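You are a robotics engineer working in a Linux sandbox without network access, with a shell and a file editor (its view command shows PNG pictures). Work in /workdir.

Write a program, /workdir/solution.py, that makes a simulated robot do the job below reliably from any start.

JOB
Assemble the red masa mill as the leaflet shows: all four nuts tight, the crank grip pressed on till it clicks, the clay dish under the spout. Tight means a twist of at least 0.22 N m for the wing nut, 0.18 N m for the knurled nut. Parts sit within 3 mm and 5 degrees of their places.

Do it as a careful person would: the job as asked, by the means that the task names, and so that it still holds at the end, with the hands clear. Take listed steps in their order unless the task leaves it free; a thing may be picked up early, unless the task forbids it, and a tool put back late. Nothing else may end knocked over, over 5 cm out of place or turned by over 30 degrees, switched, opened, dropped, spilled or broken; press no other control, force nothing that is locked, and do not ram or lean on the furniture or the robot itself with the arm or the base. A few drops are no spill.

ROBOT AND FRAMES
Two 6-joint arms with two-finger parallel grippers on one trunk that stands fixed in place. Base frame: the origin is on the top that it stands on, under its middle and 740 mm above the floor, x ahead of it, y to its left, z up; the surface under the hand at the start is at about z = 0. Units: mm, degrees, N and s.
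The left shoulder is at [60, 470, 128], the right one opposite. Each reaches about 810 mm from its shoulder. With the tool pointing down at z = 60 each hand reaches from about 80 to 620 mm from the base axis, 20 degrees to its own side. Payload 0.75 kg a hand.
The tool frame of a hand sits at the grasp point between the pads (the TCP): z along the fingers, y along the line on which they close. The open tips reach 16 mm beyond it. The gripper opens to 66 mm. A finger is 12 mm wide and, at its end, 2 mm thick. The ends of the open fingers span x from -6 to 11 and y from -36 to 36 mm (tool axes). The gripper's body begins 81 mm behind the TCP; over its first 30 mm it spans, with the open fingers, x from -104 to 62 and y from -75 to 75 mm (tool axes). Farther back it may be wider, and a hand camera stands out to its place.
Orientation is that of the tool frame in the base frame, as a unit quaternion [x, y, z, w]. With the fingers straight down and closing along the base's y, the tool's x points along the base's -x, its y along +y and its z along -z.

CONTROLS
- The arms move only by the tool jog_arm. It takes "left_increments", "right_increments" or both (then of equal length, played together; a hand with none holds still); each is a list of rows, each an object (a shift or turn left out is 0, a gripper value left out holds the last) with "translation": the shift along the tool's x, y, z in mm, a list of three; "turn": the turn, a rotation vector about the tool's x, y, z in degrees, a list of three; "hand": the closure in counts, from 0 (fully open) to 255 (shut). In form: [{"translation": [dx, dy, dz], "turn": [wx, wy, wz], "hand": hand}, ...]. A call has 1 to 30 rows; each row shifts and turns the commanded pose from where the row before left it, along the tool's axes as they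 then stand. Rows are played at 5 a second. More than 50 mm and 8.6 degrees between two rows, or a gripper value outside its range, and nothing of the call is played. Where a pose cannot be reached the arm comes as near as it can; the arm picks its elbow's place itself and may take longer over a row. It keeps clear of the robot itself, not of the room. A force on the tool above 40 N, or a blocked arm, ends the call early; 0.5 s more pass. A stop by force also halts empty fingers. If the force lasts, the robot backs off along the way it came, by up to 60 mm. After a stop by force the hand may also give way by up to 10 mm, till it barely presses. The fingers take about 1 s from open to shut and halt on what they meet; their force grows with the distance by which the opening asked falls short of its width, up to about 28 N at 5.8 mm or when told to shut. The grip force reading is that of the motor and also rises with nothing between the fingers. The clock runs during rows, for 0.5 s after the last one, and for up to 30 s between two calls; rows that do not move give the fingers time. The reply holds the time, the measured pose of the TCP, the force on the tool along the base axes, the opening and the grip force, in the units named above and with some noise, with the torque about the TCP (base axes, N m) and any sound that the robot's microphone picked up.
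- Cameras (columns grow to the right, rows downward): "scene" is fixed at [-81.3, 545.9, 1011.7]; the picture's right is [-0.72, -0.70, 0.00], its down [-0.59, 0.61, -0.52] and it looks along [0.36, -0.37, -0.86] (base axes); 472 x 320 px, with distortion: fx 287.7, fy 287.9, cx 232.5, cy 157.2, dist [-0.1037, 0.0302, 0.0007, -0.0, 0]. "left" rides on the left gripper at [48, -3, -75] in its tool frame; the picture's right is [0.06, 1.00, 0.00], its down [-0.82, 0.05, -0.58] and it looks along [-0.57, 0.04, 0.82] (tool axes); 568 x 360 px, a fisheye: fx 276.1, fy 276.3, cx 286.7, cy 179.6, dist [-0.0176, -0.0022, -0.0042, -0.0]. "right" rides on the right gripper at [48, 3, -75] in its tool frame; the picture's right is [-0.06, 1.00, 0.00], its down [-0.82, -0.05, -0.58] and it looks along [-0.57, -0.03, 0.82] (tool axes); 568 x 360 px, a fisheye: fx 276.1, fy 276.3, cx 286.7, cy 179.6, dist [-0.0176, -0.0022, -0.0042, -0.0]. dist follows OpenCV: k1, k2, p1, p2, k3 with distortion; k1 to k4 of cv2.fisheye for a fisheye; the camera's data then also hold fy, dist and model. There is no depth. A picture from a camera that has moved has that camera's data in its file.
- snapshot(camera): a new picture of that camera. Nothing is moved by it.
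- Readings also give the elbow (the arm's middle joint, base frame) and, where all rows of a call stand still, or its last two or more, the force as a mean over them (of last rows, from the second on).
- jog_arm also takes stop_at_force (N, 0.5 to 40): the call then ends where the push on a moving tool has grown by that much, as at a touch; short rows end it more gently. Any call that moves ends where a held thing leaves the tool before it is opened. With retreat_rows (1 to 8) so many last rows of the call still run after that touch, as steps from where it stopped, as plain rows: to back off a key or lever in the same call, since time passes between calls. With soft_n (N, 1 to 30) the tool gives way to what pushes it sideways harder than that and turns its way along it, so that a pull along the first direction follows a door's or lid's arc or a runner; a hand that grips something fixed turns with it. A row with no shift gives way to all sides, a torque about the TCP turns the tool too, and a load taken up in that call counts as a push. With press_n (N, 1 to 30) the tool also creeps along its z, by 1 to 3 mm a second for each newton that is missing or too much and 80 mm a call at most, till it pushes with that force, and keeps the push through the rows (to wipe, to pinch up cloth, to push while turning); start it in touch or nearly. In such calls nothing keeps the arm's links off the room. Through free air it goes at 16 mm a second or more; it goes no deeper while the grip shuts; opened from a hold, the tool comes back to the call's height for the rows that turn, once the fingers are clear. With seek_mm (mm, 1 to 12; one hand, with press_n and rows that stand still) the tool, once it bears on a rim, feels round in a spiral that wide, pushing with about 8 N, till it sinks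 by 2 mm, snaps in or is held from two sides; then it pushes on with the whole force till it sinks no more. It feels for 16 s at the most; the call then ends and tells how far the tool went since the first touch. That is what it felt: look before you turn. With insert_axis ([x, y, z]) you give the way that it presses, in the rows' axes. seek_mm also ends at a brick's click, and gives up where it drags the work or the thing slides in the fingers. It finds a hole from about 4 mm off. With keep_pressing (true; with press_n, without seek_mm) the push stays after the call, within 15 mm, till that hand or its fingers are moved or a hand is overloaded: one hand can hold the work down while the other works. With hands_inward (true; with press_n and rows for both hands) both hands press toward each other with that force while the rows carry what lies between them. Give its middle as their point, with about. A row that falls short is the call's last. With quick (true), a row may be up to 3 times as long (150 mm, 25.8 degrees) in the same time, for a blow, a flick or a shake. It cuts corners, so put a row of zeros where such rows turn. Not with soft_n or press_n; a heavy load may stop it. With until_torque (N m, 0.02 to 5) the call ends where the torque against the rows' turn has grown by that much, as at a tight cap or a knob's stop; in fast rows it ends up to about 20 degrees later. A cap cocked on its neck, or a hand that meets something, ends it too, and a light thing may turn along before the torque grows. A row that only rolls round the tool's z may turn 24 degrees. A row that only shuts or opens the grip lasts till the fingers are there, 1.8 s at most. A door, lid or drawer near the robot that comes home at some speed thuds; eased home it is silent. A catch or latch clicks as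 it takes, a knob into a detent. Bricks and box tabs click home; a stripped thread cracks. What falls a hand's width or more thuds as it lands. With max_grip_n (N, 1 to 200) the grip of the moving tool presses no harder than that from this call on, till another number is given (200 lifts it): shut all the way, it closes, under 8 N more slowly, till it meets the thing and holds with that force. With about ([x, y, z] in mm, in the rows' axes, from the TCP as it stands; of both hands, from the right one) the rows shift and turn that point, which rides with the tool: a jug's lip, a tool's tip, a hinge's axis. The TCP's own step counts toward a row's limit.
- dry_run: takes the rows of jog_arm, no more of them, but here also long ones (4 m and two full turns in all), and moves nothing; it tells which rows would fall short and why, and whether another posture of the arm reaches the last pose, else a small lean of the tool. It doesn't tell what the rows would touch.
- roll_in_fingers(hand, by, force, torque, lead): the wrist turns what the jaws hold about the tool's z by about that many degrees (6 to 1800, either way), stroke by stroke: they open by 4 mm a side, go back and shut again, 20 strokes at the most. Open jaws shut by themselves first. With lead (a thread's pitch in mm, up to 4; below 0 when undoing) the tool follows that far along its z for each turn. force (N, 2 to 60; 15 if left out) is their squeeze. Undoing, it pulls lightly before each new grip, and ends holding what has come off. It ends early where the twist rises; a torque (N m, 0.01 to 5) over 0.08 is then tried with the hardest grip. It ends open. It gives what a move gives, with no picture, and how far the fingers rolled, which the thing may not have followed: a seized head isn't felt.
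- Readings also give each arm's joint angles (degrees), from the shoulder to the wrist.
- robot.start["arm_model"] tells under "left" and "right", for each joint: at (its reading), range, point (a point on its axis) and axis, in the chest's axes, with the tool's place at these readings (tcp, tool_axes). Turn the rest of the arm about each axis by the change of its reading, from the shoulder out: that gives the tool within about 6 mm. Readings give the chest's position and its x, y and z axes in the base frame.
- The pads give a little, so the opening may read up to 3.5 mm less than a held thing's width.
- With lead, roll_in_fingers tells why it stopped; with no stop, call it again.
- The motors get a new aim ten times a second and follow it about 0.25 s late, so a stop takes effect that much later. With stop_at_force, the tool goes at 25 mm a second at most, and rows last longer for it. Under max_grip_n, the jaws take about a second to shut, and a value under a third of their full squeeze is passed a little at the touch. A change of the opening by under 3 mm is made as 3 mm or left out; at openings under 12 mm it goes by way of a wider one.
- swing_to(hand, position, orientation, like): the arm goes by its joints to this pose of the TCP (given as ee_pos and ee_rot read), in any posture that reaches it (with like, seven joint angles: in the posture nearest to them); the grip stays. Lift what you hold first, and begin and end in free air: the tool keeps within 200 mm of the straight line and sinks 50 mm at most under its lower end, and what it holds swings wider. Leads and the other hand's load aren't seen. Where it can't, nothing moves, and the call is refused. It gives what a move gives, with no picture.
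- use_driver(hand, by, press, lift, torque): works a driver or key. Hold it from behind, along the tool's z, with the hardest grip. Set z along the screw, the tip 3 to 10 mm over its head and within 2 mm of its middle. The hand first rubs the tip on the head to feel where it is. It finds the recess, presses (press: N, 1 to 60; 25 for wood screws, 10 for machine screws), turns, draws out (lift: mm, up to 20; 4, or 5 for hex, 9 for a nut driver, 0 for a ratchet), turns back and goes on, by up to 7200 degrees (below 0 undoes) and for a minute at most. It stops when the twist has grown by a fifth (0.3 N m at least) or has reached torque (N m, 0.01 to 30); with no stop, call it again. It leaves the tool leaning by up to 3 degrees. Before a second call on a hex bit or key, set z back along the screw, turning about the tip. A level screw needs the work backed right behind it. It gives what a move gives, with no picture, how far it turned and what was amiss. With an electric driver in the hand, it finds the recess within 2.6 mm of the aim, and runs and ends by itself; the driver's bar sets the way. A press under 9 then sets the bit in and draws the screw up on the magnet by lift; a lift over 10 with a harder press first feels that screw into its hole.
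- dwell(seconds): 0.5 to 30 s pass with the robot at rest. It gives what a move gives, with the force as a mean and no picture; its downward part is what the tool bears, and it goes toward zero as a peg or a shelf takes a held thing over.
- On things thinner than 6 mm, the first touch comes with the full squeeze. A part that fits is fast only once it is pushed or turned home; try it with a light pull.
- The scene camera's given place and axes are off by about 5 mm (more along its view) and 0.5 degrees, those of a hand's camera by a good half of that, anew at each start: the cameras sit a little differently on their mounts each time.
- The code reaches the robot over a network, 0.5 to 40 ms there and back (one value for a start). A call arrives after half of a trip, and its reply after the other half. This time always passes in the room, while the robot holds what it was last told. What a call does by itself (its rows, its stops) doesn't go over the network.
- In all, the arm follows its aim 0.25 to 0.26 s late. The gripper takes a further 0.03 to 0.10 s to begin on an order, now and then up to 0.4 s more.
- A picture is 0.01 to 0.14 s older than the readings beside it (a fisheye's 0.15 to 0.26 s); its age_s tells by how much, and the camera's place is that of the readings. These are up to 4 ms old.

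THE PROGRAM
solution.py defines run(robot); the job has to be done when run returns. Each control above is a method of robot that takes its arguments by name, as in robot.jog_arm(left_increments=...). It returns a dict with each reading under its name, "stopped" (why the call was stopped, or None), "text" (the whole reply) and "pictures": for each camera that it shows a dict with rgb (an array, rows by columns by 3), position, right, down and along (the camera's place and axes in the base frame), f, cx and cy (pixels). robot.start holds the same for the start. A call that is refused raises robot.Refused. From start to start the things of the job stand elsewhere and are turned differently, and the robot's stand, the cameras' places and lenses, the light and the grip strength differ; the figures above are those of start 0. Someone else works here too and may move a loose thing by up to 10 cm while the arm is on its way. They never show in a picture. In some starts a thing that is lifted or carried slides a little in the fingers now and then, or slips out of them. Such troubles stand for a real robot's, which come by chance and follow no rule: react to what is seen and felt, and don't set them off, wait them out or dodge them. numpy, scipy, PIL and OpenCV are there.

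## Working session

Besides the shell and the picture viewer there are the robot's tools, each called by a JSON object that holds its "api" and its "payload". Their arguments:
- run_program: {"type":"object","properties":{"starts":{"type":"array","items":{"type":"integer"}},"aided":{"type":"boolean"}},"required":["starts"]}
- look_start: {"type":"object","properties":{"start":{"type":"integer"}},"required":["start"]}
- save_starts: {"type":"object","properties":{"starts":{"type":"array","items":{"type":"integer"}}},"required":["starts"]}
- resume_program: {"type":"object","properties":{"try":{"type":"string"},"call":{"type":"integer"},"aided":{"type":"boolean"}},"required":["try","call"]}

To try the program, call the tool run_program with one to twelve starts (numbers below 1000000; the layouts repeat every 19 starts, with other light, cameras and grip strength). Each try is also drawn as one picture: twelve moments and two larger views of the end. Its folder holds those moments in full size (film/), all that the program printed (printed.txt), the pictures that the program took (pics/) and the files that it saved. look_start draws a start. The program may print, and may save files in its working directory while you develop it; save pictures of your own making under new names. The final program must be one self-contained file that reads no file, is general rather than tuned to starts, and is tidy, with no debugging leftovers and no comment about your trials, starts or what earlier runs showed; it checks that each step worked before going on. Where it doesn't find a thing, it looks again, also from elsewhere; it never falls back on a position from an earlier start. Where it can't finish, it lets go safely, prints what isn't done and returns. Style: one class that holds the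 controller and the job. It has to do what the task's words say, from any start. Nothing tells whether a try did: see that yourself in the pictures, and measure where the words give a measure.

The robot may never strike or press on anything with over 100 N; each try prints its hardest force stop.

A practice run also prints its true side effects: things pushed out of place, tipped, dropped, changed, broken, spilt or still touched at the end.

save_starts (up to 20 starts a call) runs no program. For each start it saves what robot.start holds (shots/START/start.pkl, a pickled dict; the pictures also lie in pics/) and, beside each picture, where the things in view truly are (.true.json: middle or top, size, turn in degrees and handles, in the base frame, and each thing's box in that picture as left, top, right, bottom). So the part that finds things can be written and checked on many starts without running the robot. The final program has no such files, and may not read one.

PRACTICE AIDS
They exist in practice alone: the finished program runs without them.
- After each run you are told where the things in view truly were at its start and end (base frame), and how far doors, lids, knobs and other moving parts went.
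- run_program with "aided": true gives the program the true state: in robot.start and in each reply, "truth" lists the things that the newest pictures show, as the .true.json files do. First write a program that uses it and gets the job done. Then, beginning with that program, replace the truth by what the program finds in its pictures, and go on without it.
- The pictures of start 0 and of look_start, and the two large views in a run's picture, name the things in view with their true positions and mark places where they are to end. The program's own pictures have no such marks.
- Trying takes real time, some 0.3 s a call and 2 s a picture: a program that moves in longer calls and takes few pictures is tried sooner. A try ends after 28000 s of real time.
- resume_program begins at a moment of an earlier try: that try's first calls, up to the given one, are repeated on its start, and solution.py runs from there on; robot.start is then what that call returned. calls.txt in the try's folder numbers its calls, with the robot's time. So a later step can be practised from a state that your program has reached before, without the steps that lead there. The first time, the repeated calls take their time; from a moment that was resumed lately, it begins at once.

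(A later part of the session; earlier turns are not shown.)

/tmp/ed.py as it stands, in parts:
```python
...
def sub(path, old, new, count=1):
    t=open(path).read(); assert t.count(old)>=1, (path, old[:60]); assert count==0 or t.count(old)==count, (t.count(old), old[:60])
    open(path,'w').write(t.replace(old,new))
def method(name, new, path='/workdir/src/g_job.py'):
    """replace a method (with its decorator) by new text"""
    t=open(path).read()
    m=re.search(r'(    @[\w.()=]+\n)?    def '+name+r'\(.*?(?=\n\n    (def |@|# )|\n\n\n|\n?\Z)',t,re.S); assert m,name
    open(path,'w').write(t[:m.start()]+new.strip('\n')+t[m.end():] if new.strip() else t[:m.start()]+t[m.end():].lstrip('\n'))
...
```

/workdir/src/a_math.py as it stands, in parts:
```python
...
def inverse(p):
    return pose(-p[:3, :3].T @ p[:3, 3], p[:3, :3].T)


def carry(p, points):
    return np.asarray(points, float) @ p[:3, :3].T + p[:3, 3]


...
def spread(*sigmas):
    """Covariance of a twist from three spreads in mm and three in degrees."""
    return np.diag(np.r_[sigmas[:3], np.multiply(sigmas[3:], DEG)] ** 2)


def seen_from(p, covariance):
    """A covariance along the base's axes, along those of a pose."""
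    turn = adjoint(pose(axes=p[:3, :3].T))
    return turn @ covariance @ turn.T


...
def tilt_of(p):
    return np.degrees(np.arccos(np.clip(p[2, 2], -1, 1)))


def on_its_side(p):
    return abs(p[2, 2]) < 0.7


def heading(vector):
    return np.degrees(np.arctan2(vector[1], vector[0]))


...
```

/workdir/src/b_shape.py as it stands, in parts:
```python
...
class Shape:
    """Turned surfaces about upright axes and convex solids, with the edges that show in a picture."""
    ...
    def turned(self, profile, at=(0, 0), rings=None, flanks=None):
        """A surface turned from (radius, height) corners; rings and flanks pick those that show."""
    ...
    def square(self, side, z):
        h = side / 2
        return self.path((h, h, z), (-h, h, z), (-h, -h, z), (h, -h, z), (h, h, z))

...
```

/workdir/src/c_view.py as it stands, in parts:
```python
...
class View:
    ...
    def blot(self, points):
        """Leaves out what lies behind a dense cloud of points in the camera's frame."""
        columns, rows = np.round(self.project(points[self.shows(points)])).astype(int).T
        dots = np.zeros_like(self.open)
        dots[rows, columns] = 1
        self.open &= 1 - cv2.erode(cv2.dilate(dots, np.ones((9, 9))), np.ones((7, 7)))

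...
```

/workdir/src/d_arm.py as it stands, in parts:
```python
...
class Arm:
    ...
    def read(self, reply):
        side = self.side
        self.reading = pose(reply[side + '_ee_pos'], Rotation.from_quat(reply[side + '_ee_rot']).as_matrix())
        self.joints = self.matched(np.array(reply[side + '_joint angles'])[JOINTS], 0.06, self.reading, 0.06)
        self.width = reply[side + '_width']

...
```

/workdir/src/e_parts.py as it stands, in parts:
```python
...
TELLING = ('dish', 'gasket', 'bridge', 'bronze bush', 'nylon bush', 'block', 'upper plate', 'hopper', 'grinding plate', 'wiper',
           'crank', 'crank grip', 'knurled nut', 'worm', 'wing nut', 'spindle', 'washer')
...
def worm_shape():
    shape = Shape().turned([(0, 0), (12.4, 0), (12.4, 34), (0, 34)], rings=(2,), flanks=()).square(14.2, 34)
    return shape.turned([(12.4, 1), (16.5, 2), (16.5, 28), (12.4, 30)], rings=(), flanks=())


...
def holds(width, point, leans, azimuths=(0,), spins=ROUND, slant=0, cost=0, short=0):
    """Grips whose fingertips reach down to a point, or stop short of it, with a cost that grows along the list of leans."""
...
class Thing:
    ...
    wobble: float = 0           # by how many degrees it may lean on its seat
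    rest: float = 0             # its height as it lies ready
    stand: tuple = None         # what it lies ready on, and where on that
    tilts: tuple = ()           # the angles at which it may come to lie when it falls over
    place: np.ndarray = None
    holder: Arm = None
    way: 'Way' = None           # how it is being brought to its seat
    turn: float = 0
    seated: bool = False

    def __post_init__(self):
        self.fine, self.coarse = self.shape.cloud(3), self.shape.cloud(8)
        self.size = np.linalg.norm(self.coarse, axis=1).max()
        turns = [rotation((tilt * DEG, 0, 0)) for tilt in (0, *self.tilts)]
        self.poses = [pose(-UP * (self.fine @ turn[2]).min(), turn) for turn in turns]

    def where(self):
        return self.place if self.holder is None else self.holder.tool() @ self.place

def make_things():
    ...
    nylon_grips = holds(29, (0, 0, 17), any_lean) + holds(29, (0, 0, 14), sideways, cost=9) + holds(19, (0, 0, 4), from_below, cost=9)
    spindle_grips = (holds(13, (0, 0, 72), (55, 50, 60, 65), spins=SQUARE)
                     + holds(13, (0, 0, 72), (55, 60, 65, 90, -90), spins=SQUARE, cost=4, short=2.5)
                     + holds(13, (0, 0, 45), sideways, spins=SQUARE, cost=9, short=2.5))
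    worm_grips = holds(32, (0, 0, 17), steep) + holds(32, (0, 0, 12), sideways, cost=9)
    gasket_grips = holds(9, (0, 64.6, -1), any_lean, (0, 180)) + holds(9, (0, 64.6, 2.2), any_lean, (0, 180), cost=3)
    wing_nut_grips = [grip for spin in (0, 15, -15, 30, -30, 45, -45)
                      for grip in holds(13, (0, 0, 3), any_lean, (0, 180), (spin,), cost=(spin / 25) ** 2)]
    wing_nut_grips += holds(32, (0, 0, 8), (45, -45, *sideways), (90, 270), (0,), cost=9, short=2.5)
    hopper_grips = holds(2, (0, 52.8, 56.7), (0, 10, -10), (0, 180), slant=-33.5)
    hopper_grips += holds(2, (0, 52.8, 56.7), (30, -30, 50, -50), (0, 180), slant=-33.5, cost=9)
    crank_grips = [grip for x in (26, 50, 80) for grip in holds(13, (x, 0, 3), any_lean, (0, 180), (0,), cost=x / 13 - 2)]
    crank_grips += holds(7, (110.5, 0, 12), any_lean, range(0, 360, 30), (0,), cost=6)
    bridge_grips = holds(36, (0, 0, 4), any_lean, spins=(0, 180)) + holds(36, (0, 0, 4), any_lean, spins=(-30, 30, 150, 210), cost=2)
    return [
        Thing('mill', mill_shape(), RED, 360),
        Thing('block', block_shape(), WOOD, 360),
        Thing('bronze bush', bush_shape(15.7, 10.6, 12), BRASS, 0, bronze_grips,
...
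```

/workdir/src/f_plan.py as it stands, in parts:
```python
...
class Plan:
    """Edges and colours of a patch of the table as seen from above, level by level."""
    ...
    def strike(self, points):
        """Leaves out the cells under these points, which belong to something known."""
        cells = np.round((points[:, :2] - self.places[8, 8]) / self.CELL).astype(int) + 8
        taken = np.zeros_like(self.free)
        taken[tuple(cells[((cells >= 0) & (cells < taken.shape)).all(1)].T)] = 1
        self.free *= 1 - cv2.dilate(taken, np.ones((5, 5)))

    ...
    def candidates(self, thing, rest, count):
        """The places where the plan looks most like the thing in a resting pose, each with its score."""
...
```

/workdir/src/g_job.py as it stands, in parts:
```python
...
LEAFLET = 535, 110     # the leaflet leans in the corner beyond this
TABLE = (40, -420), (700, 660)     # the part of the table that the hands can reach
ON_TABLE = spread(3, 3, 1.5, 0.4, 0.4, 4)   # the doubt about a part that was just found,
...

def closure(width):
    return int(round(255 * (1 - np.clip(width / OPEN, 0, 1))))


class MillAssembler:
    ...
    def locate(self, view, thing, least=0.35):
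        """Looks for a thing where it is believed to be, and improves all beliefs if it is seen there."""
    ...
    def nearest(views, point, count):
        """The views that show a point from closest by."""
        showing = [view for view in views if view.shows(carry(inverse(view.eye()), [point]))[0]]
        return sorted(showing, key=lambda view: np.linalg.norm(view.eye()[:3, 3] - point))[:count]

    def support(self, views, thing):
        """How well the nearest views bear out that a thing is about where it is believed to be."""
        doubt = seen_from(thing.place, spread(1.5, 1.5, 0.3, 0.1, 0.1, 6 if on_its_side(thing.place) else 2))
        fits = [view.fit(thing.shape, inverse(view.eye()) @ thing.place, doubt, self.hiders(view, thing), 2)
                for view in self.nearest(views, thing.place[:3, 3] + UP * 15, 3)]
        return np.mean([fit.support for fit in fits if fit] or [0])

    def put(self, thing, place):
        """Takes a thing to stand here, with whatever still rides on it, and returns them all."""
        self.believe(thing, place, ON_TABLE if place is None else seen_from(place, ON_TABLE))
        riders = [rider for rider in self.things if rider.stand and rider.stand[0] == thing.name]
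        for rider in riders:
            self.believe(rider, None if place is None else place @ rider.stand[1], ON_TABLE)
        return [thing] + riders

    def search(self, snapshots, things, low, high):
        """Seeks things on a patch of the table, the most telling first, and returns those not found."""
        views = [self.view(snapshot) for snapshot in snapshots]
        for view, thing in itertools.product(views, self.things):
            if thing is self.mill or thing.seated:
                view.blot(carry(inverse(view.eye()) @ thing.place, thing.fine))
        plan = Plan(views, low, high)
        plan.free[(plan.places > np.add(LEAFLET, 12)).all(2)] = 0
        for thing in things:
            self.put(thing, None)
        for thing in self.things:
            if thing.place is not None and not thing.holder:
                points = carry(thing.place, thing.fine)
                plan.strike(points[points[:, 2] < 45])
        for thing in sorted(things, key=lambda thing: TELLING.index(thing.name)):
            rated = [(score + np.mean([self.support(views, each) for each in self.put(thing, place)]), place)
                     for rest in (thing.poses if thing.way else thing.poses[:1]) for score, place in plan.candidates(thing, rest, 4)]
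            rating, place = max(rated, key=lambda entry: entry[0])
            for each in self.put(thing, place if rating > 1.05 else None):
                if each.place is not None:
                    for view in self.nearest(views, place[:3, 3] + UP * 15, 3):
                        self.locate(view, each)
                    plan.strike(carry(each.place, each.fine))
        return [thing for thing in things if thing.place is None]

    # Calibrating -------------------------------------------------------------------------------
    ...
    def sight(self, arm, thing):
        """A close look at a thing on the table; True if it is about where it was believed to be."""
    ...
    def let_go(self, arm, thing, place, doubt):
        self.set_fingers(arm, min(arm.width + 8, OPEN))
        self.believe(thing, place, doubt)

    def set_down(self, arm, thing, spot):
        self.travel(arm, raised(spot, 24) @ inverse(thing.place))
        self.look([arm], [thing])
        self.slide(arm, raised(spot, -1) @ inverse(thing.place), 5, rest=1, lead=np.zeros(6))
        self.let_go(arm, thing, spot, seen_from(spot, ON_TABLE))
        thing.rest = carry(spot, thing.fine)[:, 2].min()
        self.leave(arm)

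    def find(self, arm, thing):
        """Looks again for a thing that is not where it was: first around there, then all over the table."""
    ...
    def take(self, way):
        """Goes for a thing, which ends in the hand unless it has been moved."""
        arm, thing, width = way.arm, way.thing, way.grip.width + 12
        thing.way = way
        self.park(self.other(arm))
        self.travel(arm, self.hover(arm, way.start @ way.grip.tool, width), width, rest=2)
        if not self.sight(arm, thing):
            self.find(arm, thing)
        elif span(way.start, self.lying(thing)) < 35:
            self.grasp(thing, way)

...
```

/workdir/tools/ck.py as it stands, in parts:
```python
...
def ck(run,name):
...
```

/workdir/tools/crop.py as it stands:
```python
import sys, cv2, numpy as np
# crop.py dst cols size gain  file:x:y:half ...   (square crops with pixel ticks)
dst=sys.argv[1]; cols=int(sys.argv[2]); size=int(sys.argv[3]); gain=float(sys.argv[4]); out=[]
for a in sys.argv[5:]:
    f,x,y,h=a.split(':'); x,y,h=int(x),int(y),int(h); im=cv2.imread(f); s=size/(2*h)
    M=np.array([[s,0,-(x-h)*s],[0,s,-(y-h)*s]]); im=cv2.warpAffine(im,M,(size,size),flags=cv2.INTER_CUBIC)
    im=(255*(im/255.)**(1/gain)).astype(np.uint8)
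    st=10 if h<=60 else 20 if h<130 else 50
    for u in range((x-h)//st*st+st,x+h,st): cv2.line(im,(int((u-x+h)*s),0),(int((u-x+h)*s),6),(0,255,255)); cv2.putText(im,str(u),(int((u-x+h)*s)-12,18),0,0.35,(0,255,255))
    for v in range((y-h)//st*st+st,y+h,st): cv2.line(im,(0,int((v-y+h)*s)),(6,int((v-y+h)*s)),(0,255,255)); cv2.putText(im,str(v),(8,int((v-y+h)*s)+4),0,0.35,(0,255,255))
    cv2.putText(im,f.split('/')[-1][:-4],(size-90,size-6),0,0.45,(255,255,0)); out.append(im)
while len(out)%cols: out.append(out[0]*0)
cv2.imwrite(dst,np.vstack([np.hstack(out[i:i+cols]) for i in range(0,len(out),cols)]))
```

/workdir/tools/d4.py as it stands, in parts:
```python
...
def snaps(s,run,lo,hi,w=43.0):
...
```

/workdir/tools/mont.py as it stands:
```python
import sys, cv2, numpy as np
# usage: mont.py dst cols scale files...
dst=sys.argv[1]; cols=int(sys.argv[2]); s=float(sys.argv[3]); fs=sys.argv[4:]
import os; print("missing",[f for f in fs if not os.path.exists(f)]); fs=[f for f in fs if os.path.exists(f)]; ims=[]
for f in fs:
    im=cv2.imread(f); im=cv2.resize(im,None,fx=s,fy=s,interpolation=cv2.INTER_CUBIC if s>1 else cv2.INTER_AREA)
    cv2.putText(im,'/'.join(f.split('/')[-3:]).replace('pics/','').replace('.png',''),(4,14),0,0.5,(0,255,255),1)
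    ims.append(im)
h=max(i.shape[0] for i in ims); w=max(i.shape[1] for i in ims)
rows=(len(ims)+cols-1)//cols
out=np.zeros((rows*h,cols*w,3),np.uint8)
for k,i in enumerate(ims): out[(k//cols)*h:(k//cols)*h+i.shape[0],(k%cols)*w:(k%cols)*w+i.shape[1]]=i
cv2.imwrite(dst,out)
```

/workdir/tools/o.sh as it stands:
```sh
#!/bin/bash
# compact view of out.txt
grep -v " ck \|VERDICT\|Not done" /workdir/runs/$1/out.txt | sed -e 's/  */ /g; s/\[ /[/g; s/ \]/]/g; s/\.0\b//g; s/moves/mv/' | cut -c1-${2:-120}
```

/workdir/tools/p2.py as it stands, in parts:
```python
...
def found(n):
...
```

```bash
cd /workdir; tools/o.sh 058_start15 140 | sed -n 5,40p; tools/o.sh 058_start14 140 | grep -B4 -A3 thud;  tools/o.sh 058_start24 140 | grep -B4 -A3 thud; F=runs/059_start1/fits; G=runs/059_start5/fits; ls $G | sed -n '/wing/p' | head -12 | tr '\n' ' '; python3 tools/mont.py v/m.png 4 1 $F/0288_wing_nut.jpg $F/0299_wing_nut.jpg $F/0311_knurled_nut.jpg $F/0319_knurled_nut.jpg
```

```text
[70 146s] inspect [-0.8 -1.2 1. 0.1 -0.1 -0.] [([395, 90], [49, 71], -3, 0)]
[70 146s] spindle [148. -285.] r 5.9 55@160 -> 55@27 drop 0 
[91 184s] gate 21.5 mv 4 [-0.9 0.5 10.4 0.4 0. -0.1]
[92 186s] down -2 [-0.1 -1. 1.6 -0.5 0.1 0.2] [0, 0.1, 5.5]
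[96 189s] ratings [70 70 50]
[96 189s] inspect [0.2 -0.7 1.2 0. 0.1 0.7] [([395, 90], [49, 231], 118, 0)]
[96 189s] wiper [269. 130.] l 6.5 -40@-87 -> -40@-17 drop 0 
[107 220s] SOUND jog_arm heard: thud ['heard']
Trouble: the left arm stopped: stopped in row 28 (left hand): the held thing left the tool; the commanded pose is now the measured one
[108 221s] RECOVER {'put_back': False} [(0, 'wiper'), (21.6, None)]
[112 224s] FIND wiper
[138 264s] found [190.1 144.5 0.] yaw 74.6 tilt 0.1
[138 264s] wiper [190. 144.] l 11.2 35@-150 -> 35@-17 drop 24 
[147 285s] SOUND jog_arm heard: thud ['heard']
Trouble: the left arm stopped: stopped in row 13 (left hand): the held thing left the tool; the commanded pose is now the measured one
[148 285s] RECOVER {'put_back': True} [(0, 'wiper'), (65.6, None)]
[152 288s] FIND wiper
[177 327s] found [198.1 131.1 0.] yaw 56.5 tilt 0.1
[177 327s] wiper [198. 131.] l 4.2 -40@102 -> -40@-17 drop 0 
[196 358s] gate 139 mv 5 [-0.1 0.1 131.9 0.1 -0.1 -0.3]
[208 370s] gate 74 mv 10 [0.1 -0.5 68.9 -0.1 -0.3 -0.1]
[214 377s] down -2 [0.4 -0.3 -0.9 -0.1 -0.1 -0.1] [-0.2, 0.8, 2]
[218 380s] ratings [62 61 44]
[218 380s] inspect [0.1 -1.3 -0.4 -0. 0.2 -0.1] [([396, 90], [63, 81], 119, 0)]
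[218 380s] grinding plate [267. 312.] l 1.7 -45@40 -> -45@28 drop 0 
[221 391s] grinding plate [269. 313.] l 1.3 -45@96 -> -45@28 drop 0 
[247 428s] gate 121 mv 13 [0.3 -0.3 114.5 -0.2 -0.2 -0.1]
[258 439s] gate 56 mv 9 [-0. -0. 52. -0.1 -0.4 -0.1]
[262 444s] down -2 [-0.1 -0.7 -0.1 -0.2 -0.3 0.] [0.2, -1, -3.5]
[266 447s] ratings [81 80 46]
[266 447s] inspect [0.5 -0.7 0.1 0.3 -0. -0.1] [([396, 90], [81, 105], -152, 0)]
[266 447s] worm [305. -122.] l 2.9 45@-85 -> 45@28 drop 0 
[271 460s] worm [306. -123.] l 2.6 45@-107 -> 45@-2 drop 0 
[289 490s] gate 97 mv 3 [-0.4 0.7 89.3 0. -0.2 0.]
[298 499s] gate 32 mv 7 [-1.2 0. 26.9 -0. 0.1 -0.3]
[301 502s] down -2 [-0.2 0. 0.1 0.1 0.1 -0.1] [0.5, 0.2, 0.7]
[650 1166s] twist 0.91
[672 1201s] twist 0.56
[694 1239s] twist 0.91
[697 1242s] hopper [443. 547.] l 0.5 34@105 -> 34@-30 drop 0 
[708 1264s] SOUND jog_arm heard: thud ['heard']
Trouble: the left arm stopped: stopped in row 15 (left hand): the held thing left the tool; the commanded pose is now the measured one
[709 1265s] RECOVER {'put_back': False} [(0, 'hopper'), (66, None)]
[713 1268s] FIND hopper
[315 512s] inspect [0.4 -0.3 0.6 -0.2 -0. 0.6] [([389, 79], [94, 124], 151, 0)]
[315 512s] wing nut [147. -28.] l 5.7 30@172 -> 30@-90 drop 0 
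[358 595s] gate 12 mv 24 11>10 10>10 10>11 10>10 10>9 [-0.6 1.2 9.5 0.3 -0.1 1.2]
[360 597s] down 4 [0.4 1.1 10.3 0.1 -0.1 -0.4] [-3.7, 2.8, -0.9]
[361 598s] SOUND jog_arm heard: thud ['heard']
[364 599s] ratings [15 14 11]
[367 607s] ratings [7 2 2]
[369 611s] ratings [16 7 7]
0005_wing_nut.jpg 0007_wing_nut.jpg 0009_wing_nut.jpg 0013_wing_nut.jpg 0024_wing_nut.jpg 0040_wing_nut.jpg 0042_wing_nut.jpg 0048_wing_nut.jpg 0055_wing_nut.jpg 0084_wing_nut.jpg 0086_wing_nut.jpg 0088_wing_nut.jpg missing []
```

View /workdir/v/m.png

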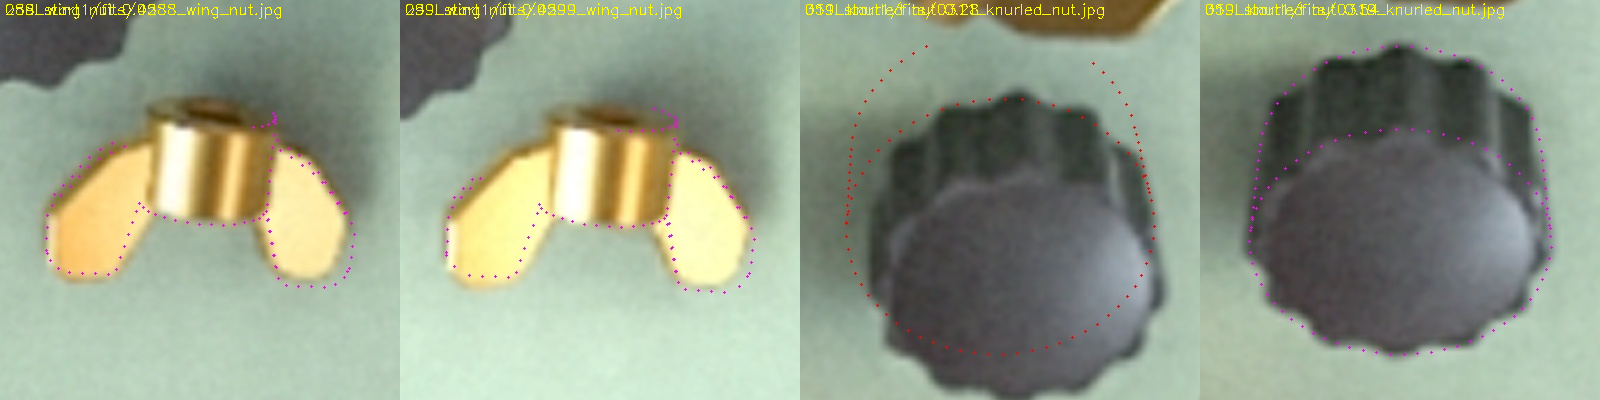

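```bash
cd /workdir; cat tools/d4.py; cat tools/p3.py; cat tools/ed.py; cat src/a_math.py | sed -n 1,126p
```

```text
exec(open('/workdir/tools/ck.py').read())
import glob
def snaps(s,run,lo,hi,w=43.0):
    out=[]
    for f in sorted(glob.glob(f'/workdir/runs/{run}/pics/*.png')):
        no=int(f.split('/')[-1].split('_')[0])
        if lo<=no<=hi and 'scene' not in f:
            p=json.load(open(f[:-4]+'.json')); p['rgb']=cv2.imread(f)[:,:,::-1]
            arm=s.left if 'left' in f.split('/')[-1] else s.right
            out.append((p,arm,arm.solve(camera_pose(p)@inverse(arm.given_mount)),w if arm is s.left else 66.0))
    return out
def rate(s,sn,th,low,high):
    views=[s.view(x) for x in sn]
    for v in views: v.blot(carry(inverse(v.eye())@s.mill.place,s.mill.fine))
    plan=Plan(views,low,high); p0=th.place; s.put(th,None)
    for t in s.things:
        if t.place is not None:
            pts=carry(t.place,t.fine); plan.strike(pts[pts[:,2]<45])
    for rest in th.poses:
        t0=time.time(); r=[]
        for score,place in plan.candidates(th,rest,4):
            s.put(th,place); r.append((round(float(score+s.support(views,th)),2),round(float(score),2),place[:2,3].round().tolist(),round(heading(place[:3,2]))))
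        print(' ',th.name,round(tilt_of(rest)),sorted(r)[::-1][:2],'%.1fs'%(time.time()-t0))
    th.place=p0
if __name__=='__main__':
    s=ck('051_start3','01'); print(sorted(os.listdir('/workdir/runs/051_start3/pics'))[::2][:50])
    rate(s,snaps(s,'051_start3',int(sys.argv[1]),int(sys.argv[2])),s.named['bronze bush'],*TABLE)
exec(open('/workdir/tools/ck.py').read())
CASES={'spindle':('02',3,1),'gasket':('06',7,0),'wing nut':('08',9,1),'hopper':('20',12,1),'washer':('24',16,0),'worm':('05',6,1),'bronze bush':('01',2,1),'crank grip':('27',18,1),'knurled nut':('25',17,1),'nylon bush':('22',14,1)}
for name in sys.argv[1].split(','):
    k,i,p=CASES[name]; rng=np.random.default_rng(1)
    for trial in range(int(sys.argv[2])):
        s=ck('058_start%d'%(13,16,17,18)[trial%4],k); th=s.things[i]; assert th.name==name,th.name
        th.stand=None; th.rest=0; ob=s.obstacles(s.left,[th,s.right])
        while 1:
            th.place=upright(rng.uniform(200,520),rng.uniform(-250,420),0,rng.uniform(0,360))@th.poses[p]
            if s.room(ob,carry(th.place,th.coarse)).min()>8: break
        out=[]; t=time.time(); p0=th.place[:2,3].round(); y=heading(th.place[:3,2])
        for _ in range(4):
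            try: w=MillAssembler.plan(s,th)
            except Trouble as e: out.append('NONE'); break
            out.append('%s%s %.0f [%s>%s]'%('' if w.thing is th else 'CLEAR '+w.thing.name+' ',w.arm.side[0],w.cost,describe(s.lying(w.thing)@w.grip.tool),describe(w.goal@w.grip.tool))+('' if w.final else ' stage %s'%w.goal[:2,3].round()))
            w.thing.place=w.goal
            if w.final: break
        print(name,p0,'%.0f'%y,' | '.join(out),'%.0fs'%(time.time()-t),flush=True)
import re
def sub(path, old, new, count=1):
    t=open(path).read(); assert t.count(old)>=1, (path, old[:60]); assert count==0 or t.count(old)==count, (t.count(old), old[:60])
    open(path,'w').write(t.replace(old,new))
def method(name, new, path='/workdir/src/g_job.py'):
    """replace a method (with its decorator) by new text"""
    t=open(path).read()
    m=re.search(r'(    @[\w.()=]+\n)?    def '+name+r'\(.*?(?=\n\n    (def |@|# )|\n\n\n|\n?\Z)',t,re.S); assert m,name
    open(path,'w').write(t[:m.start()]+new.strip('\n')+t[m.end():] if new.strip() else t[:m.start()]+t[m.end():].lstrip('\n'))
G='/workdir/src/g_job.py'
import collections
import dataclasses
import functools
import itertools

import cv2
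import numpy as np
from scipy.sparse.csgraph import dijkstra
from scipy.spatial import ConvexHull, cKDTree
from scipy.spatial.transform import Rotation

# ----------------------------------------------------------------------------------------------
# Poses: 4 x 4 matrices in millimetres. A twist is a shift (mm) and a rotation vector (rad).
# ----------------------------------------------------------------------------------------------

UP = np.array([0.0, 0.0, 1.0])
DEG = np.pi / 180


def rotation(vector):
    return cv2.Rodrigues(np.asarray(vector, float))[0]


def rotation_vector(matrix):
    return Rotation.from_matrix(matrix[:3, :3]).as_rotvec()


def pose(position=(0, 0, 0), axes=None):
    out = np.eye(4)
    out[:3, 3] = position
    if axes is not None:
        out[:3, :3] = axes
    return out


def upright(x, y, z=0.0, yaw=0.0):
    return pose((x, y, z), rotation(UP * yaw * DEG))


def inverse(p):
    return pose(-p[:3, :3].T @ p[:3, 3], p[:3, :3].T)


def carry(p, points):
    return np.asarray(points, float) @ p[:3, :3].T + p[:3, 3]


def shifted(p, shift):
    return pose(p[:3, 3] + shift, p[:3, :3])


def raised(p, height):
    return shifted(p, UP * height)


def spun(p, angle):
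    """The pose turned about its own z axis."""
    return p @ upright(0, 0, 0, angle)


def from_twist(twist):
    return pose(twist[:3], rotation(twist[3:]))


def to_twist(p):
    return np.r_[p[:3, 3], rotation_vector(p)]


def adjoint(p):
    """Takes a twist from the frame p to its parent."""
    out = np.zeros((6, 6))
    out[:3, :3] = out[3:, 3:] = p[:3, :3]
    out[:3, 3:] = np.cross(p[:3, 3], p[:3, :3].T).T
    return out


def spread(*sigmas):
    """Covariance of a twist from three spreads in mm and three in degrees."""
    return np.diag(np.r_[sigmas[:3], np.multiply(sigmas[3:], DEG)] ** 2)


def seen_from(p, covariance):
    """A covariance along the base's axes, along those of a pose."""
    turn = adjoint(pose(axes=p[:3, :3].T))
    return turn @ covariance @ turn.T


def unit(vectors):
    vectors = np.asarray(vectors, float)
    return vectors / (np.linalg.norm(vectors, axis=-1, keepdims=True) + 1e-12)


def wrap(angle, period=360.0):
    return (angle + period / 2) % period - period / 2


def yaw_of(p):
    return np.degrees(np.arctan2(p[1, 0] - p[0, 1], p[0, 0] + p[1, 1]))


def tilt_of(p):
    return np.degrees(np.arccos(np.clip(p[2, 2], -1, 1)))


def on_its_side(p):
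    return abs(p[2, 2]) < 0.7


def heading(vector):
    return np.degrees(np.arctan2(vector[1], vector[0]))


def direction(angle):
    return np.array([np.cos(angle * DEG), np.sin(angle * DEG), 0.0])


def tool_axes(azimuth, lean):
    """Axes of a tool that leans from straight down so that its tips point towards the azimuth."""
    return rotation(UP * azimuth * DEG) @ rotation((0, -lean * DEG, 0)) @ np.diag([-1.0, 1.0, -1.0])


def between(a, b, share):
    turn = rotation_vector(inverse(a) @ b)
    return pose(a[:3, 3] + share * (b[:3, 3] - a[:3, 3]), a[:3, :3] @ rotation(share * turn))
```

```bash
cd /workdir; cat tools/ck.py; R=runs/059_start1/pics; ls $R/*.png | xargs -n1 basename | grep -A12 scene | tr '\n' ' ' | cut -c1-900; echo; R=runs/059_start6/pics; ls $R/*.png | xargs -n1 basename | grep -A12 scene | tr '\n' ' ' | cut -c1-700;  tools/o.sh 059_start5 140 | sed -n 2,16p
```

```text
exec(open('/workdir/tools/exp.py').read())
os.chdir('/workdir/v')
def ck(run,name):
    s=load(f'/workdir/runs/{run}/ck_{name}.pkl',Counted(type('R',(),dict(start={},Refused=None))))
    s.draw=np.random.default_rng(0)
    for a,b in zip(s.things,make_things()):
        for k,v in vars(b).items():
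            if k not in ('place','holder','seated','way','perch','turn','stand','rest') or k not in vars(a): setattr(a,k,v)
    s.keep=False; s.log=lambda *a:0
    return s
000_scene.png 006_right.png 009_right.png 011_right.png 014_right.png 016_right.png 020_left.png 023_left.png 025_left.png 028_left.png 030_left.png 033_left.png 036_left.png -- 071_scene.png 079_right.png 081_right.png 083_right.png 086_right.png 088_right.png 092_left.png 094_left.png 096_left.png 099_left.png 101_left.png 103_left.png 108_right.png -- 136_scene.png 144_right.png 147_right.png 149_right.png 151_right.png 153_right.png 158_left.png 160_left.png 162_left.png 164_left.png 166_left.png 168_left.png 172_left.png -- 206_scene.png 213_right.png 215_right.png 217_right.png 219_right.png 222_right.png 226_left.png 228_left.png 230_left.png 232_left.png 234_left.png 237_left.png 240_left.png -- 291_scene.png 298_right.png 300_right.png 302_right.png 304_right.png 306_right.png 311_left.png 313_left.png 315_left.png 317_left.png 319_left.png 321_left.png 325_left.png -- 382_scene

000_scene.png 006_right.png 009_right.png 011_right.png 014_right.png 016_right.png 020_left.png 023_left.png 025_left.png 028_left.png 030_left.png 033_left.png 036_left.png -- 074_scene.png 082_right.png 084_right.png 086_right.png 089_right.png 091_right.png 094_left.png 097_left.png 099_left.png 102_left.png 104_left.png 106_left.png 114_right.png -- 192_scene.png 199_right.png 201_right.png 204_right.png 206_right.png 208_right.png 212_left.png 214_left.png 217_left.png 219_left.png 221_left.png 223_left.png 227_left.png -- 281_scene.png 288_right.png 290_right.png 292_right.png 294_right.png 296_right.png 301_left.png 303_left.png 305_left.png 307_left.png 309_left.png 311_left.png 319
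[44 86s] wing nut [145. -29.] l 5.4 30@176 -> 30@-60 drop 0 
[57 141s] DROP wing nut row 19 at [349. 13. 131.]
[59 142s] lies [([345, -108, 10], 0), ([264, 77, 7], 90)]
Trouble: dropped
[59 142s] RECOVER {'put_back': False} [(0, 'wing nut'), (65.9, None)]
[63 146s] FIND wing nut
[88 186s] found [278.6 74.9 5.7] yaw -85.4 tilt 90
[88 186s] wing nut [279. 75.] l 33.3 0@-175 -> 0@30 drop 0 stage [311. 275.] tilt 90>90
Trouble: the left fingers closed to 12.6 mm, not to 32 mm
[94 220s] RECOVER {'put_back': True} [(12.6, None), (65.9, None)]
[99 225s] wing nut [279. 76.] l 33.2 0@-171 -> 0@60 drop 0 stage [315. 271.] tilt 90>90
[102 245s] FIND wing nut
[108 254s] found [357.6 -63.1 6.8] yaw -63.7 tilt 90
[108 254s] bronze bush [339. -61.] l 2.8 -10@-0 -> -10@150 drop 0 stage [220. 40.] tilt 0>0
[123 284s] wing nut [358. -63.] r 44.1 0@-154 -> 0@60 drop 0 stage [235. -129.] tilt 90>90
```

```bash
cd /workdir; R=runs/059_start1/pics; S=runs/059_start6/pics; python3 tools/mont.py v/m.png 3 1 $R/136_scene.png $R/144_right.png $R/166_left.png $S/192_scene.png $S/199_right.png $S/201_right.png $R/206_scene.png $S/281_scene.png runs/059_start5/pics/$(ls runs/059_start5/pics | grep scene.png | sed -n 2p)
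```

```text
missing []
```

View /workdir/v/m.png

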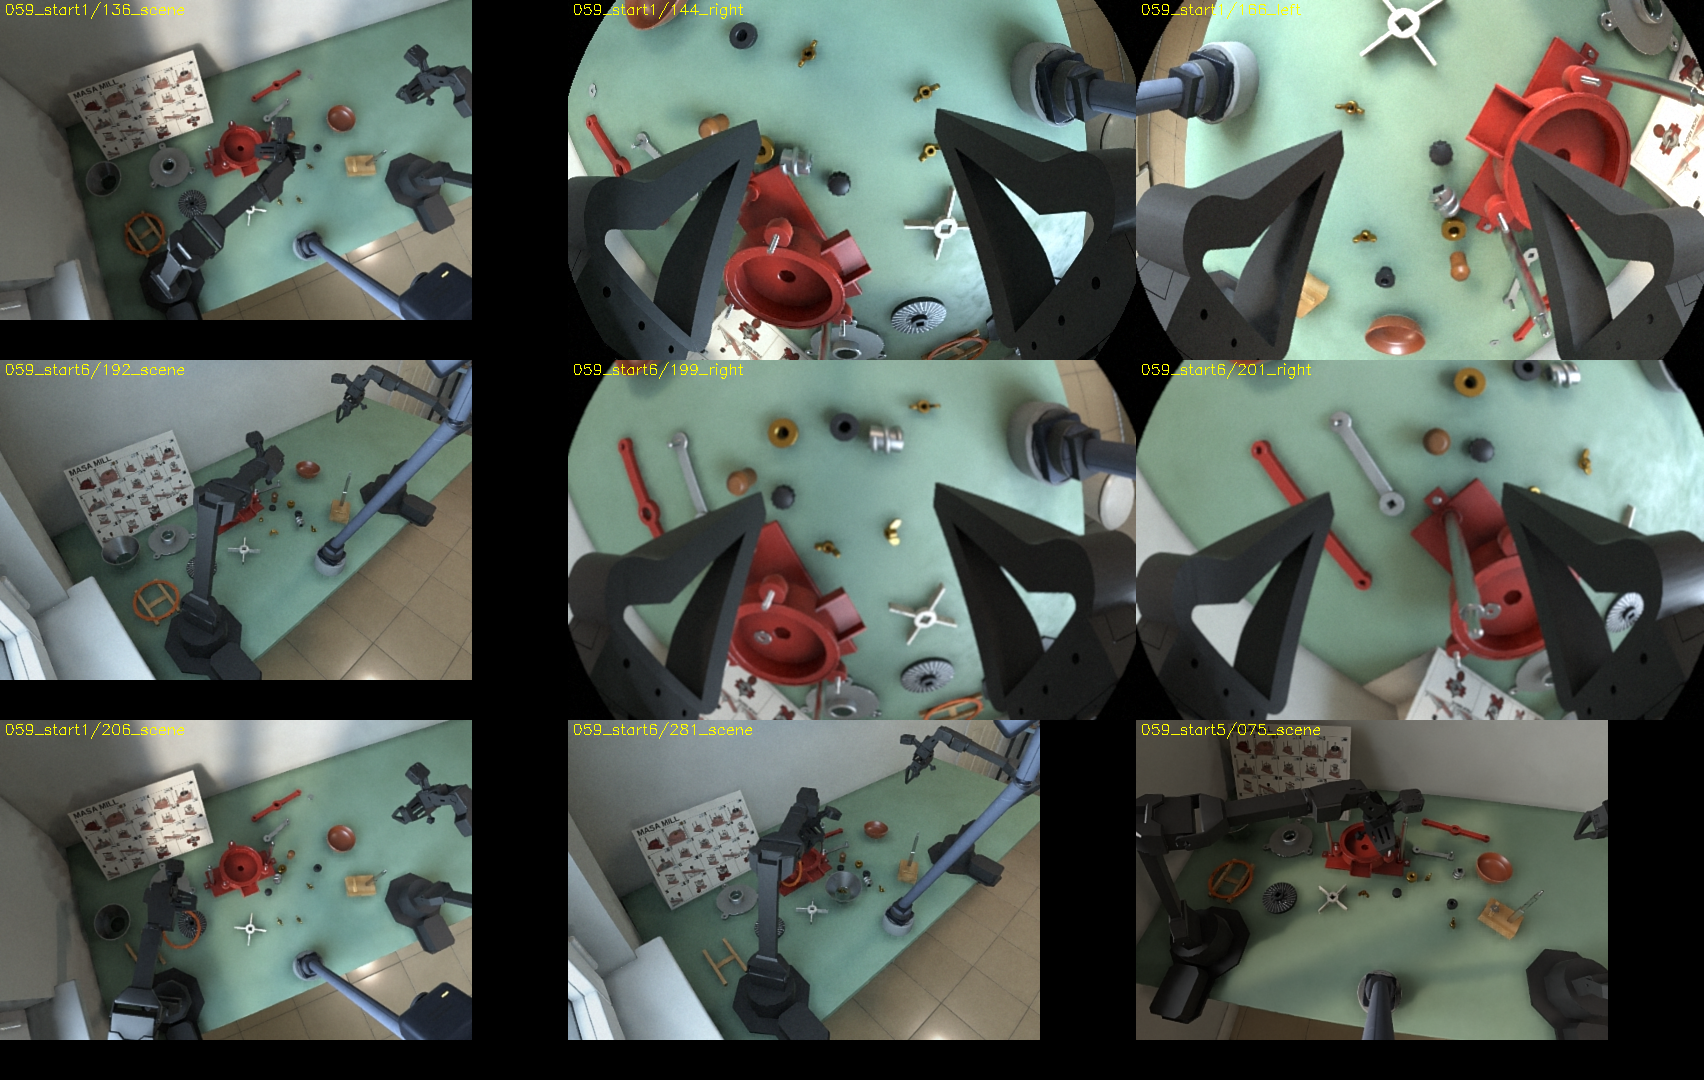

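```bash
cd /workdir; R=runs/059_start1/pics; S=runs/059_start6/pics; python3 tools/crop.py v/m.png 4 400 1 $R/144_right.png:228:160:36 $R/166_left.png:310:200:36 $S/199_right.png:318:78:36 $S/221_left.png:284:180:180; cat src/b_shape.py; ls runs/058_start13/fits | grep worm | head
```

```text
# ----------------------------------------------------------------------------------------------
# Shapes: what a part looks like from a given eye, and what it hides.
# ----------------------------------------------------------------------------------------------

class Shape:
    """Turned surfaces about upright axes and convex solids, with the edges that show in a picture."""

    def __init__(self):
        self.cones, self.solids, self.rings, self.lines, self.flanks = [], [], [], [], []

    def turned(self, profile, at=(0, 0), rings=None, flanks=None):
        """A surface turned from (radius, height) corners; rings and flanks pick those that show."""
        for i, (a, b) in enumerate(zip(profile, profile[1:])):
            self.cones.append((*at, *a, *b))
            if a[1] != b[1] and (flanks is None or i in flanks):
                self.flanks.append((*at, *a, *b))
        self.rings += [(*at, *c) for i, c in enumerate(profile) if c[0] > 0 and (rings is None or i in rings)]
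        return self

    def solid(self, corners):
        hull = ConvexHull(corners)
        self.solids.append((np.unique(hull.equations.round(5), axis=0), hull.points[hull.simplices]))
        return self

    def box(self, low, high, frame=None, edges='xyz'):
        frame = np.eye(4) if frame is None else frame
        self.solid(carry(frame, list(itertools.product(*zip(low, high)))))
        for axis in ('xyz'.index(name) for name in edges):
            for corner in itertools.product(*zip(low, high)):
                if corner[axis] == low[axis]:
                    end = np.array(corner, float)
                    end[axis] = high[axis]
                    self.lines.append(carry(frame, [corner, end]))
        return self

    def path(self, *corners):
        self.lines += [np.array(pair, float) for pair in zip(corners, corners[1:])]
        return self

    def square(self, side, z):
        h = side / 2
        return self.path((h, h, z), (-h, h, z), (-h, -h, z), (h, -h, z), (h, h, z))

    def outline(self, eye, step):
        """Points on the edges as seen from the eye, about a step apart, and their tangents."""
        points, tangents, lines = [], [], list(self.lines)
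        for x, y, r, z in self.rings:
            count = max(12, int(2 * np.pi * r / step))
            a = np.arange(count) * 2 * np.pi / count
            points.append(np.c_[x + r * np.cos(a), y + r * np.sin(a), np.full(count, z)])
            tangents.append(np.c_[-np.sin(a), np.cos(a), np.zeros(count)])
        for x, y, r0, z0, r1, z1 in self.flanks:
            away = np.hypot(eye[0] - x, eye[1] - y)
            at_eye = r0 + (r1 - r0) * (eye[2] - z0) / (z1 - z0)
            if away > abs(at_eye):
                for side in (1, -1):
                    a = np.arctan2(eye[1] - y, eye[0] - x) + side * np.arccos(at_eye / away)
                    lines.append(np.array([(x + r * np.cos(a), y + r * np.sin(a), z) for r, z in ((r0, z0), (r1, z1))]))
        for a, b in lines:
            count = max(1, int(np.linalg.norm(b - a) / step))
            points.append(a + np.outer((np.arange(count) + 0.5) / count, b - a))
            tangents.append(np.tile(unit(b - a), (count, 1)))
        return np.vstack(points), np.vstack(tangents)

    def depth(self, origins, ways, near=0.0):
        """How far each ray goes before it meets the shape (infinite where it passes by)."""
        origins, ways = np.broadcast_arrays(np.asarray(origins, np.float32), np.asarray(ways, np.float32))
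        best = np.full(len(ways), np.inf, np.float32)
        with np.errstate(all='ignore'):
            for x, y, r0, z0, r1, z1 in self.cones:
                ox, oy, oz = origins[:, 0] - x, origins[:, 1] - y, origins[:, 2]
                dx, dy, dz = ways.T
                if z0 == z1:
                    t = (z0 - oz) / dz
                    r = np.hypot(ox + t * dx, oy + t * dy)
                    best = np.where((t > near) & (t < best) & (r >= min(r0, r1)) & (r <= max(r0, r1)), t, best)
                    continue
                slope = (r1 - r0) / (z1 - z0)
                r = r0 + slope * (oz - z0)
                a = dx * dx + dy * dy - (slope * dz) ** 2
                b = ox * dx + oy * dy - r * slope * dz
                root = np.sqrt(b * b - a * (ox * ox + oy * oy - r * r))
                for t in ((-b - root) / a, (-b + root) / a):
                    z = oz + t * dz
                    best = np.where((t > near) & (t < best) & (z >= min(z0, z1)) & (z <= max(z0, z1)), t, best)
            for planes, _ in self.solids:
                facing = ways @ planes[:, :3].T + 1e-9
                t = -(origins @ planes[:, :3].T + planes[:, 3]) / facing
                enter, leave = np.where(facing < 0, t, near).max(1), np.where(facing > 0, t, np.inf).min(1)
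                t = np.maximum(enter, near)
                best = np.where((leave > t) & (t < best), t, best)
        return best

    def hides(self, points, eye, near=1.0):
        ways = eye - points
        return self.depth(points, unit(ways), near) < np.linalg.norm(ways, axis=1)

    def cloud(self, step):
        """Points all over the surface, about a step apart."""
        patches = []
        for x, y, r0, z0, r1, z1 in self.cones:
            a, share = np.meshgrid(np.linspace(0, 2 * np.pi, int(12 * max(r0, r1) / step) + 6),
                                   np.linspace(0, 1, int(2 * np.hypot(r1 - r0, z1 - z0) / step) + 2))
            r = r0 + share * (r1 - r0)
            patches.append(np.dstack([x + r * np.cos(a), y + r * np.sin(a), z0 + share * (z1 - z0)]))
        for a, b, c in (triangle for _, triangles in self.solids for triangle in triangles):
            u, v = np.meshgrid(*(np.linspace(0, 1, int(2 * np.linalg.norm(side) / step) + 2) for side in (b - a, c - a)))
            patches.append((a + u[..., None] * (b - a) + v[..., None] * (c - a))[u + v <= 1])
        corners = [triangles.reshape(-1, 3) for _, triangles in self.solids]
        points = np.vstack(corners + [patch.reshape(-1, 3) for patch in patches])
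        return points[np.unique(np.floor(points / step).astype(int) @ (1 << 24, 1 << 12, 1), return_index=True)[1]]
0005_worm.jpg
0007_worm.jpg
0042_worm.jpg
0204_worm.jpg
0214_worm.jpg
0217_worm.jpg
0223_worm.jpg
0224_worm.jpg
0235_worm.jpg
0236_worm.jpg
```

View /workdir/v/m.png

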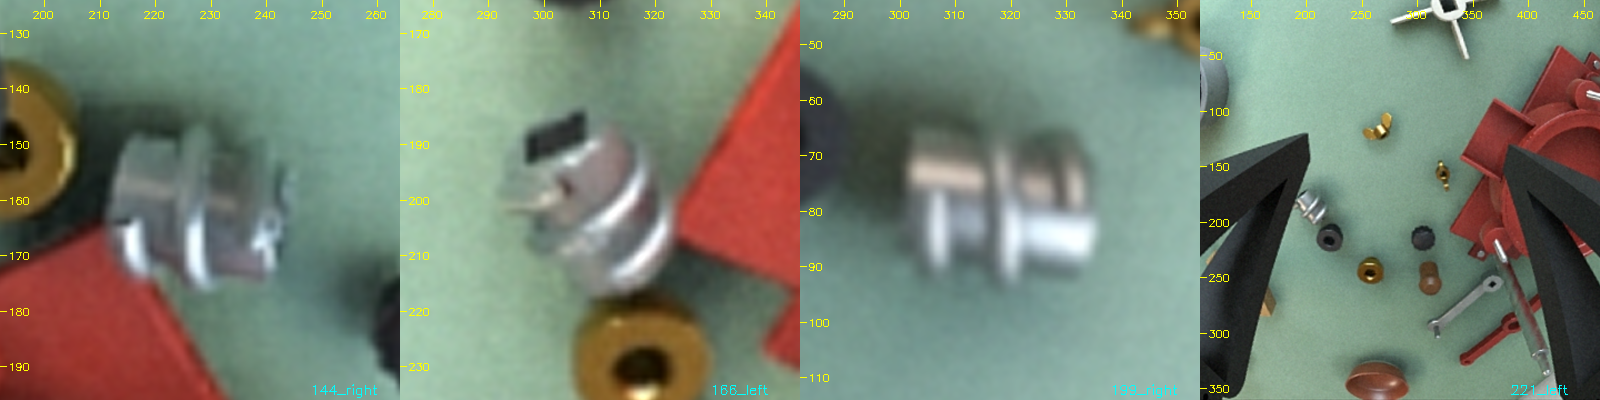

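```bash
cd /workdir; cp -r src old/src_059; cat > /tmp/e1.py <<'EOF'
exec(open('/workdir/tools/ed.py').read())
E='/workdir/src/e_parts.py'
sub(E,"""    shape = Shape().turned([(0, 0), (12.4, 0), (12.4, 34), (0, 34)], rings=(2,), flanks=()).square(14.2, 34)
    return shape.turned([(12.4, 1), (16.5, 2), (16.5, 28), (12.4, 30)], rings=(), flanks=())
""","""    shape = Shape().turned([(0, 0), (12.4, 0), (12.4, 34), (0, 34)]).square(14.2, 34)
    for height in (2, 8.5, 15, 21.5, 28):
        shape.turned([(12.4, height), (16.5, height)], rings=())
    return shape
""")
sub(E,"""    wing_nut_grips += holds(32, (0, 0, 8), (45, -45, *sideways), (90, 270), (0,), cost=9, short=2.5)
""","""    wing_nut_grips += holds(13, (0, 0, 3), (55, 65), (0, 180), (0, 25, -25, 45, -45), cost=9)
    wing_nut_grips += holds(32, (0, 0, 8), (45, -45, 65, -65), (90, 270), (0,), cost=9, short=2.5)
    wing_nut_grips += holds(32, (0, 0, 8), (90, -90), (90, 270), (0,), cost=10)
""")
sub(E,"""    seated: bool = False
""","""    seated: bool = False
    misses: tuple = ()          # the spots at which a close look did not show it
""")
sub(G,"""        doubt = seen_from(thing.place, spread(1.5, 1.5, 0.3, 0.1, 0.1, 6 if on_its_side(thing.place) else 2))
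""","""        doubt = resting(thing.place, spread(1.5, 1.5, 0.3, 0.1, 0.1, 6 if on_its_side(thing.place) else 2))
""")
sub(G,"ON_TABLE if place is None else seen_from(place, ON_TABLE))","ON_TABLE if place is None else resting(place, ON_TABLE))")
sub(G,"self.let_go(arm, thing, spot, seen_from(spot, ON_TABLE))","self.let_go(arm, thing, spot, resting(spot, ON_TABLE))")
sub(G,"""def closure(width):""",'''def resting(place, doubt):
    """A doubt along the base's axes, for a part at this place; on its side it may also have rolled."""
    return seen_from(place, doubt) + spread(0, 0, 0, 0, 0, 12 * on_its_side(place))


def closure(width):''')
method('search','''
    def search(self, snapshots, things, low, high):
        """Seeks things on a patch of the table, the most telling first, and returns those not found."""
        views = [self.view(snapshot) for snapshot in snapshots]
        for thing in things:
            self.put(thing, None)
        known = [carry(thing.place, thing.fine) for thing in self.things if thing.place is not None and not thing.holder]
        for view, points in itertools.product(views, known):
            view.blot(carry(inverse(view.eye()), points))
        plan = Plan(views, low, high)
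        plan.free[(plan.places > np.add(LEAFLET, 12)).all(2)] = 0
        for points in known:
            plan.strike(points[points[:, 2] < 45])
        for thing in sorted(things, key=lambda thing: TELLING.index(thing.name)):
            rated = [(score + np.mean([self.support(views, each) for each in self.put(thing, place)])
                      - 0.1 * sum(np.linalg.norm(place[:3, 3] - miss) < 12 for miss in thing.misses), place)
                     for rest in (thing.poses if thing.way else thing.poses[:1]) for score, place in plan.candidates(thing, rest, 4)]
            rating, place = max(rated, key=lambda entry: entry[0])
            for each in self.put(thing, place if rating > 1.05 else None):
                if each.place is not None:
                    for view in self.nearest(views, place[:3, 3] + UP * 15, 3):
                        self.locate(view, each)
                    plan.strike(carry(each.place, each.fine))
        return [thing for thing in things if thing.place is None]
''')
sub(G,"""        if not self.sight(arm, thing):
            self.find(arm, thing)
""","""        if not self.sight(arm, thing):
            thing.misses += (thing.place[:3, 3],)
            self.find(arm, thing)
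""")
EOF
python3 /tmp/e1.py
cat > tools/d9.py <<'EOF'
exec(open('/workdir/tools/d4.py').read().split("if __name__")[0])
def rate(s,sn,th,low=TABLE[0],high=TABLE[1]):
    views=[s.view(x) for x in sn]; p0=th.place; s.put(th,None)
    known=[carry(t.place,t.fine) for t in s.things if t.place is not None]
    for v in views:
        for k in known: v.blot(carry(inverse(v.eye()),k))
    plan=Plan(views,low,high); plan.free[(plan.places > np.add(LEAFLET, 12)).all(2)] = 0
    for k in known: plan.strike(k[k[:,2]<45])
    for rest in th.poses:
        t0=time.time(); r=[]
        for score,place in plan.candidates(th,rest,4):
            s.put(th,place); r.append((round(float(score+s.support(views,th)),2),round(float(score),2),place[:2,3].round().tolist(),round(heading(place[:3,2]))))
        print(' ',th.name,round(tilt_of(rest)),sorted(r)[::-1][:3],'%.1fs'%(time.time()-t0))
    th.place=p0
def scenes(run): return [int(f[:3]) for f in sorted(os.listdir(f'/workdir/runs/{run}/pics')) if f.endswith('scene.png')]
def case(start,k,name,i=0):
    run='059_start%d'%start; s=ck(run,'%02d'%k); th=[t for t in s.things if t.name==name][-1]; n=scenes(run)[k]
    sn=snaps(s,run,n,n+34,66.0)[:11]; print(run,name,len(sn)); rate(s,sn,th)
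if __name__=='__main__':
    case(1,2,'worm'); case(6,2,'worm'); case(0,1,'wing nut'); case(5,1,'wing nut'); case(6,4,'wing nut'); case(1,4,'wing nut')
EOF
time python3 tools/d9.py
```

```text
059_start1 worm 11
  worm 0 [(1.23, 1.02, [486.0, 535.0], 0), (1.21, 1.04, [504.0, 544.0], 0), (1.13, 0.96, [518.0, 586.0], 0)] 1.1s
  worm 90 [(1.3, 1.08, [522.0, 553.0], -179), (1.29, 1.05, [486.0, 554.0], -5), (1.24, 1.08, [495.0, 536.0], 38)] 2.5s
059_start6 worm 11
  worm 0 [(1.12, 0.96, [482.0, 497.0], 0), (1.12, 0.96, [477.0, 472.0], 0), (1.11, 0.99, [495.0, 482.0], 0)] 1.1s
  worm 90 [(1.22, 1.01, [488.0, 544.0], -83), (1.2, 1.03, [483.0, 491.0], 74), (1.19, 1.01, [492.0, 514.0], 102)] 2.8s
059_start0 wing nut 11
  wing nut 0 [(0.93, 0.65, [114.0, 31.0], 0), (0.68, 0.49, [257.0, 502.0], 0), (0.65, 0.5, [246.0, 467.0], 0)] 1.5s
  wing nut 90 [(1.08, 0.53, [120.0, 32.0], 162), (0.7, 0.48, [257.0, 518.0], -57), (0.7, 0.45, [254.0, 493.0], 75)] 1.4s
059_start5 wing nut 11
  wing nut 0 [(1.27, 0.99, [273.0, 73.0], 0), (1.07, 0.9, [333.0, -68.0], 0), (1.02, 0.84, [347.0, -53.0], 0)] 2.1s
  wing nut 90 [(1.49, 0.96, [279.0, 74.0], -176), (1.32, 1.03, [332.0, -73.0], 64), (1.32, 1.02, [351.0, -53.0], -154)] 1.7s
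059_start6 wing nut 11
  wing nut 0 [(1.74, 1.13, [303.0, 26.0], 0), (1.43, 0.94, [297.0, 76.0], 0), (0.72, 0.49, [311.0, 478.0], 0)] 1.4s
  wing nut 90 [(0.78, 0.46, [291.0, 80.0], -24), (0.76, 0.53, [315.0, 25.0], -165), (0.72, 0.51, [293.0, 41.0], -13)] 1.5s
059_start1 wing nut 11
  wing nut 0 [(1.31, 1.01, [266.0, 17.0], 0), (0.69, 0.52, [236.0, 490.0], 0), (0.68, 0.5, [225.0, 523.0], 0)] 1.4s
  wing nut 90 [(1.6, 1.07, [272.0, 20.0], -176), (0.93, 0.6, [261.0, 2.0], 118), (0.76, 0.55, [258.0, 35.0], -110)] 1.4s
real	0m30.274s
user	0m27.449s
sys	0m0.481s
```

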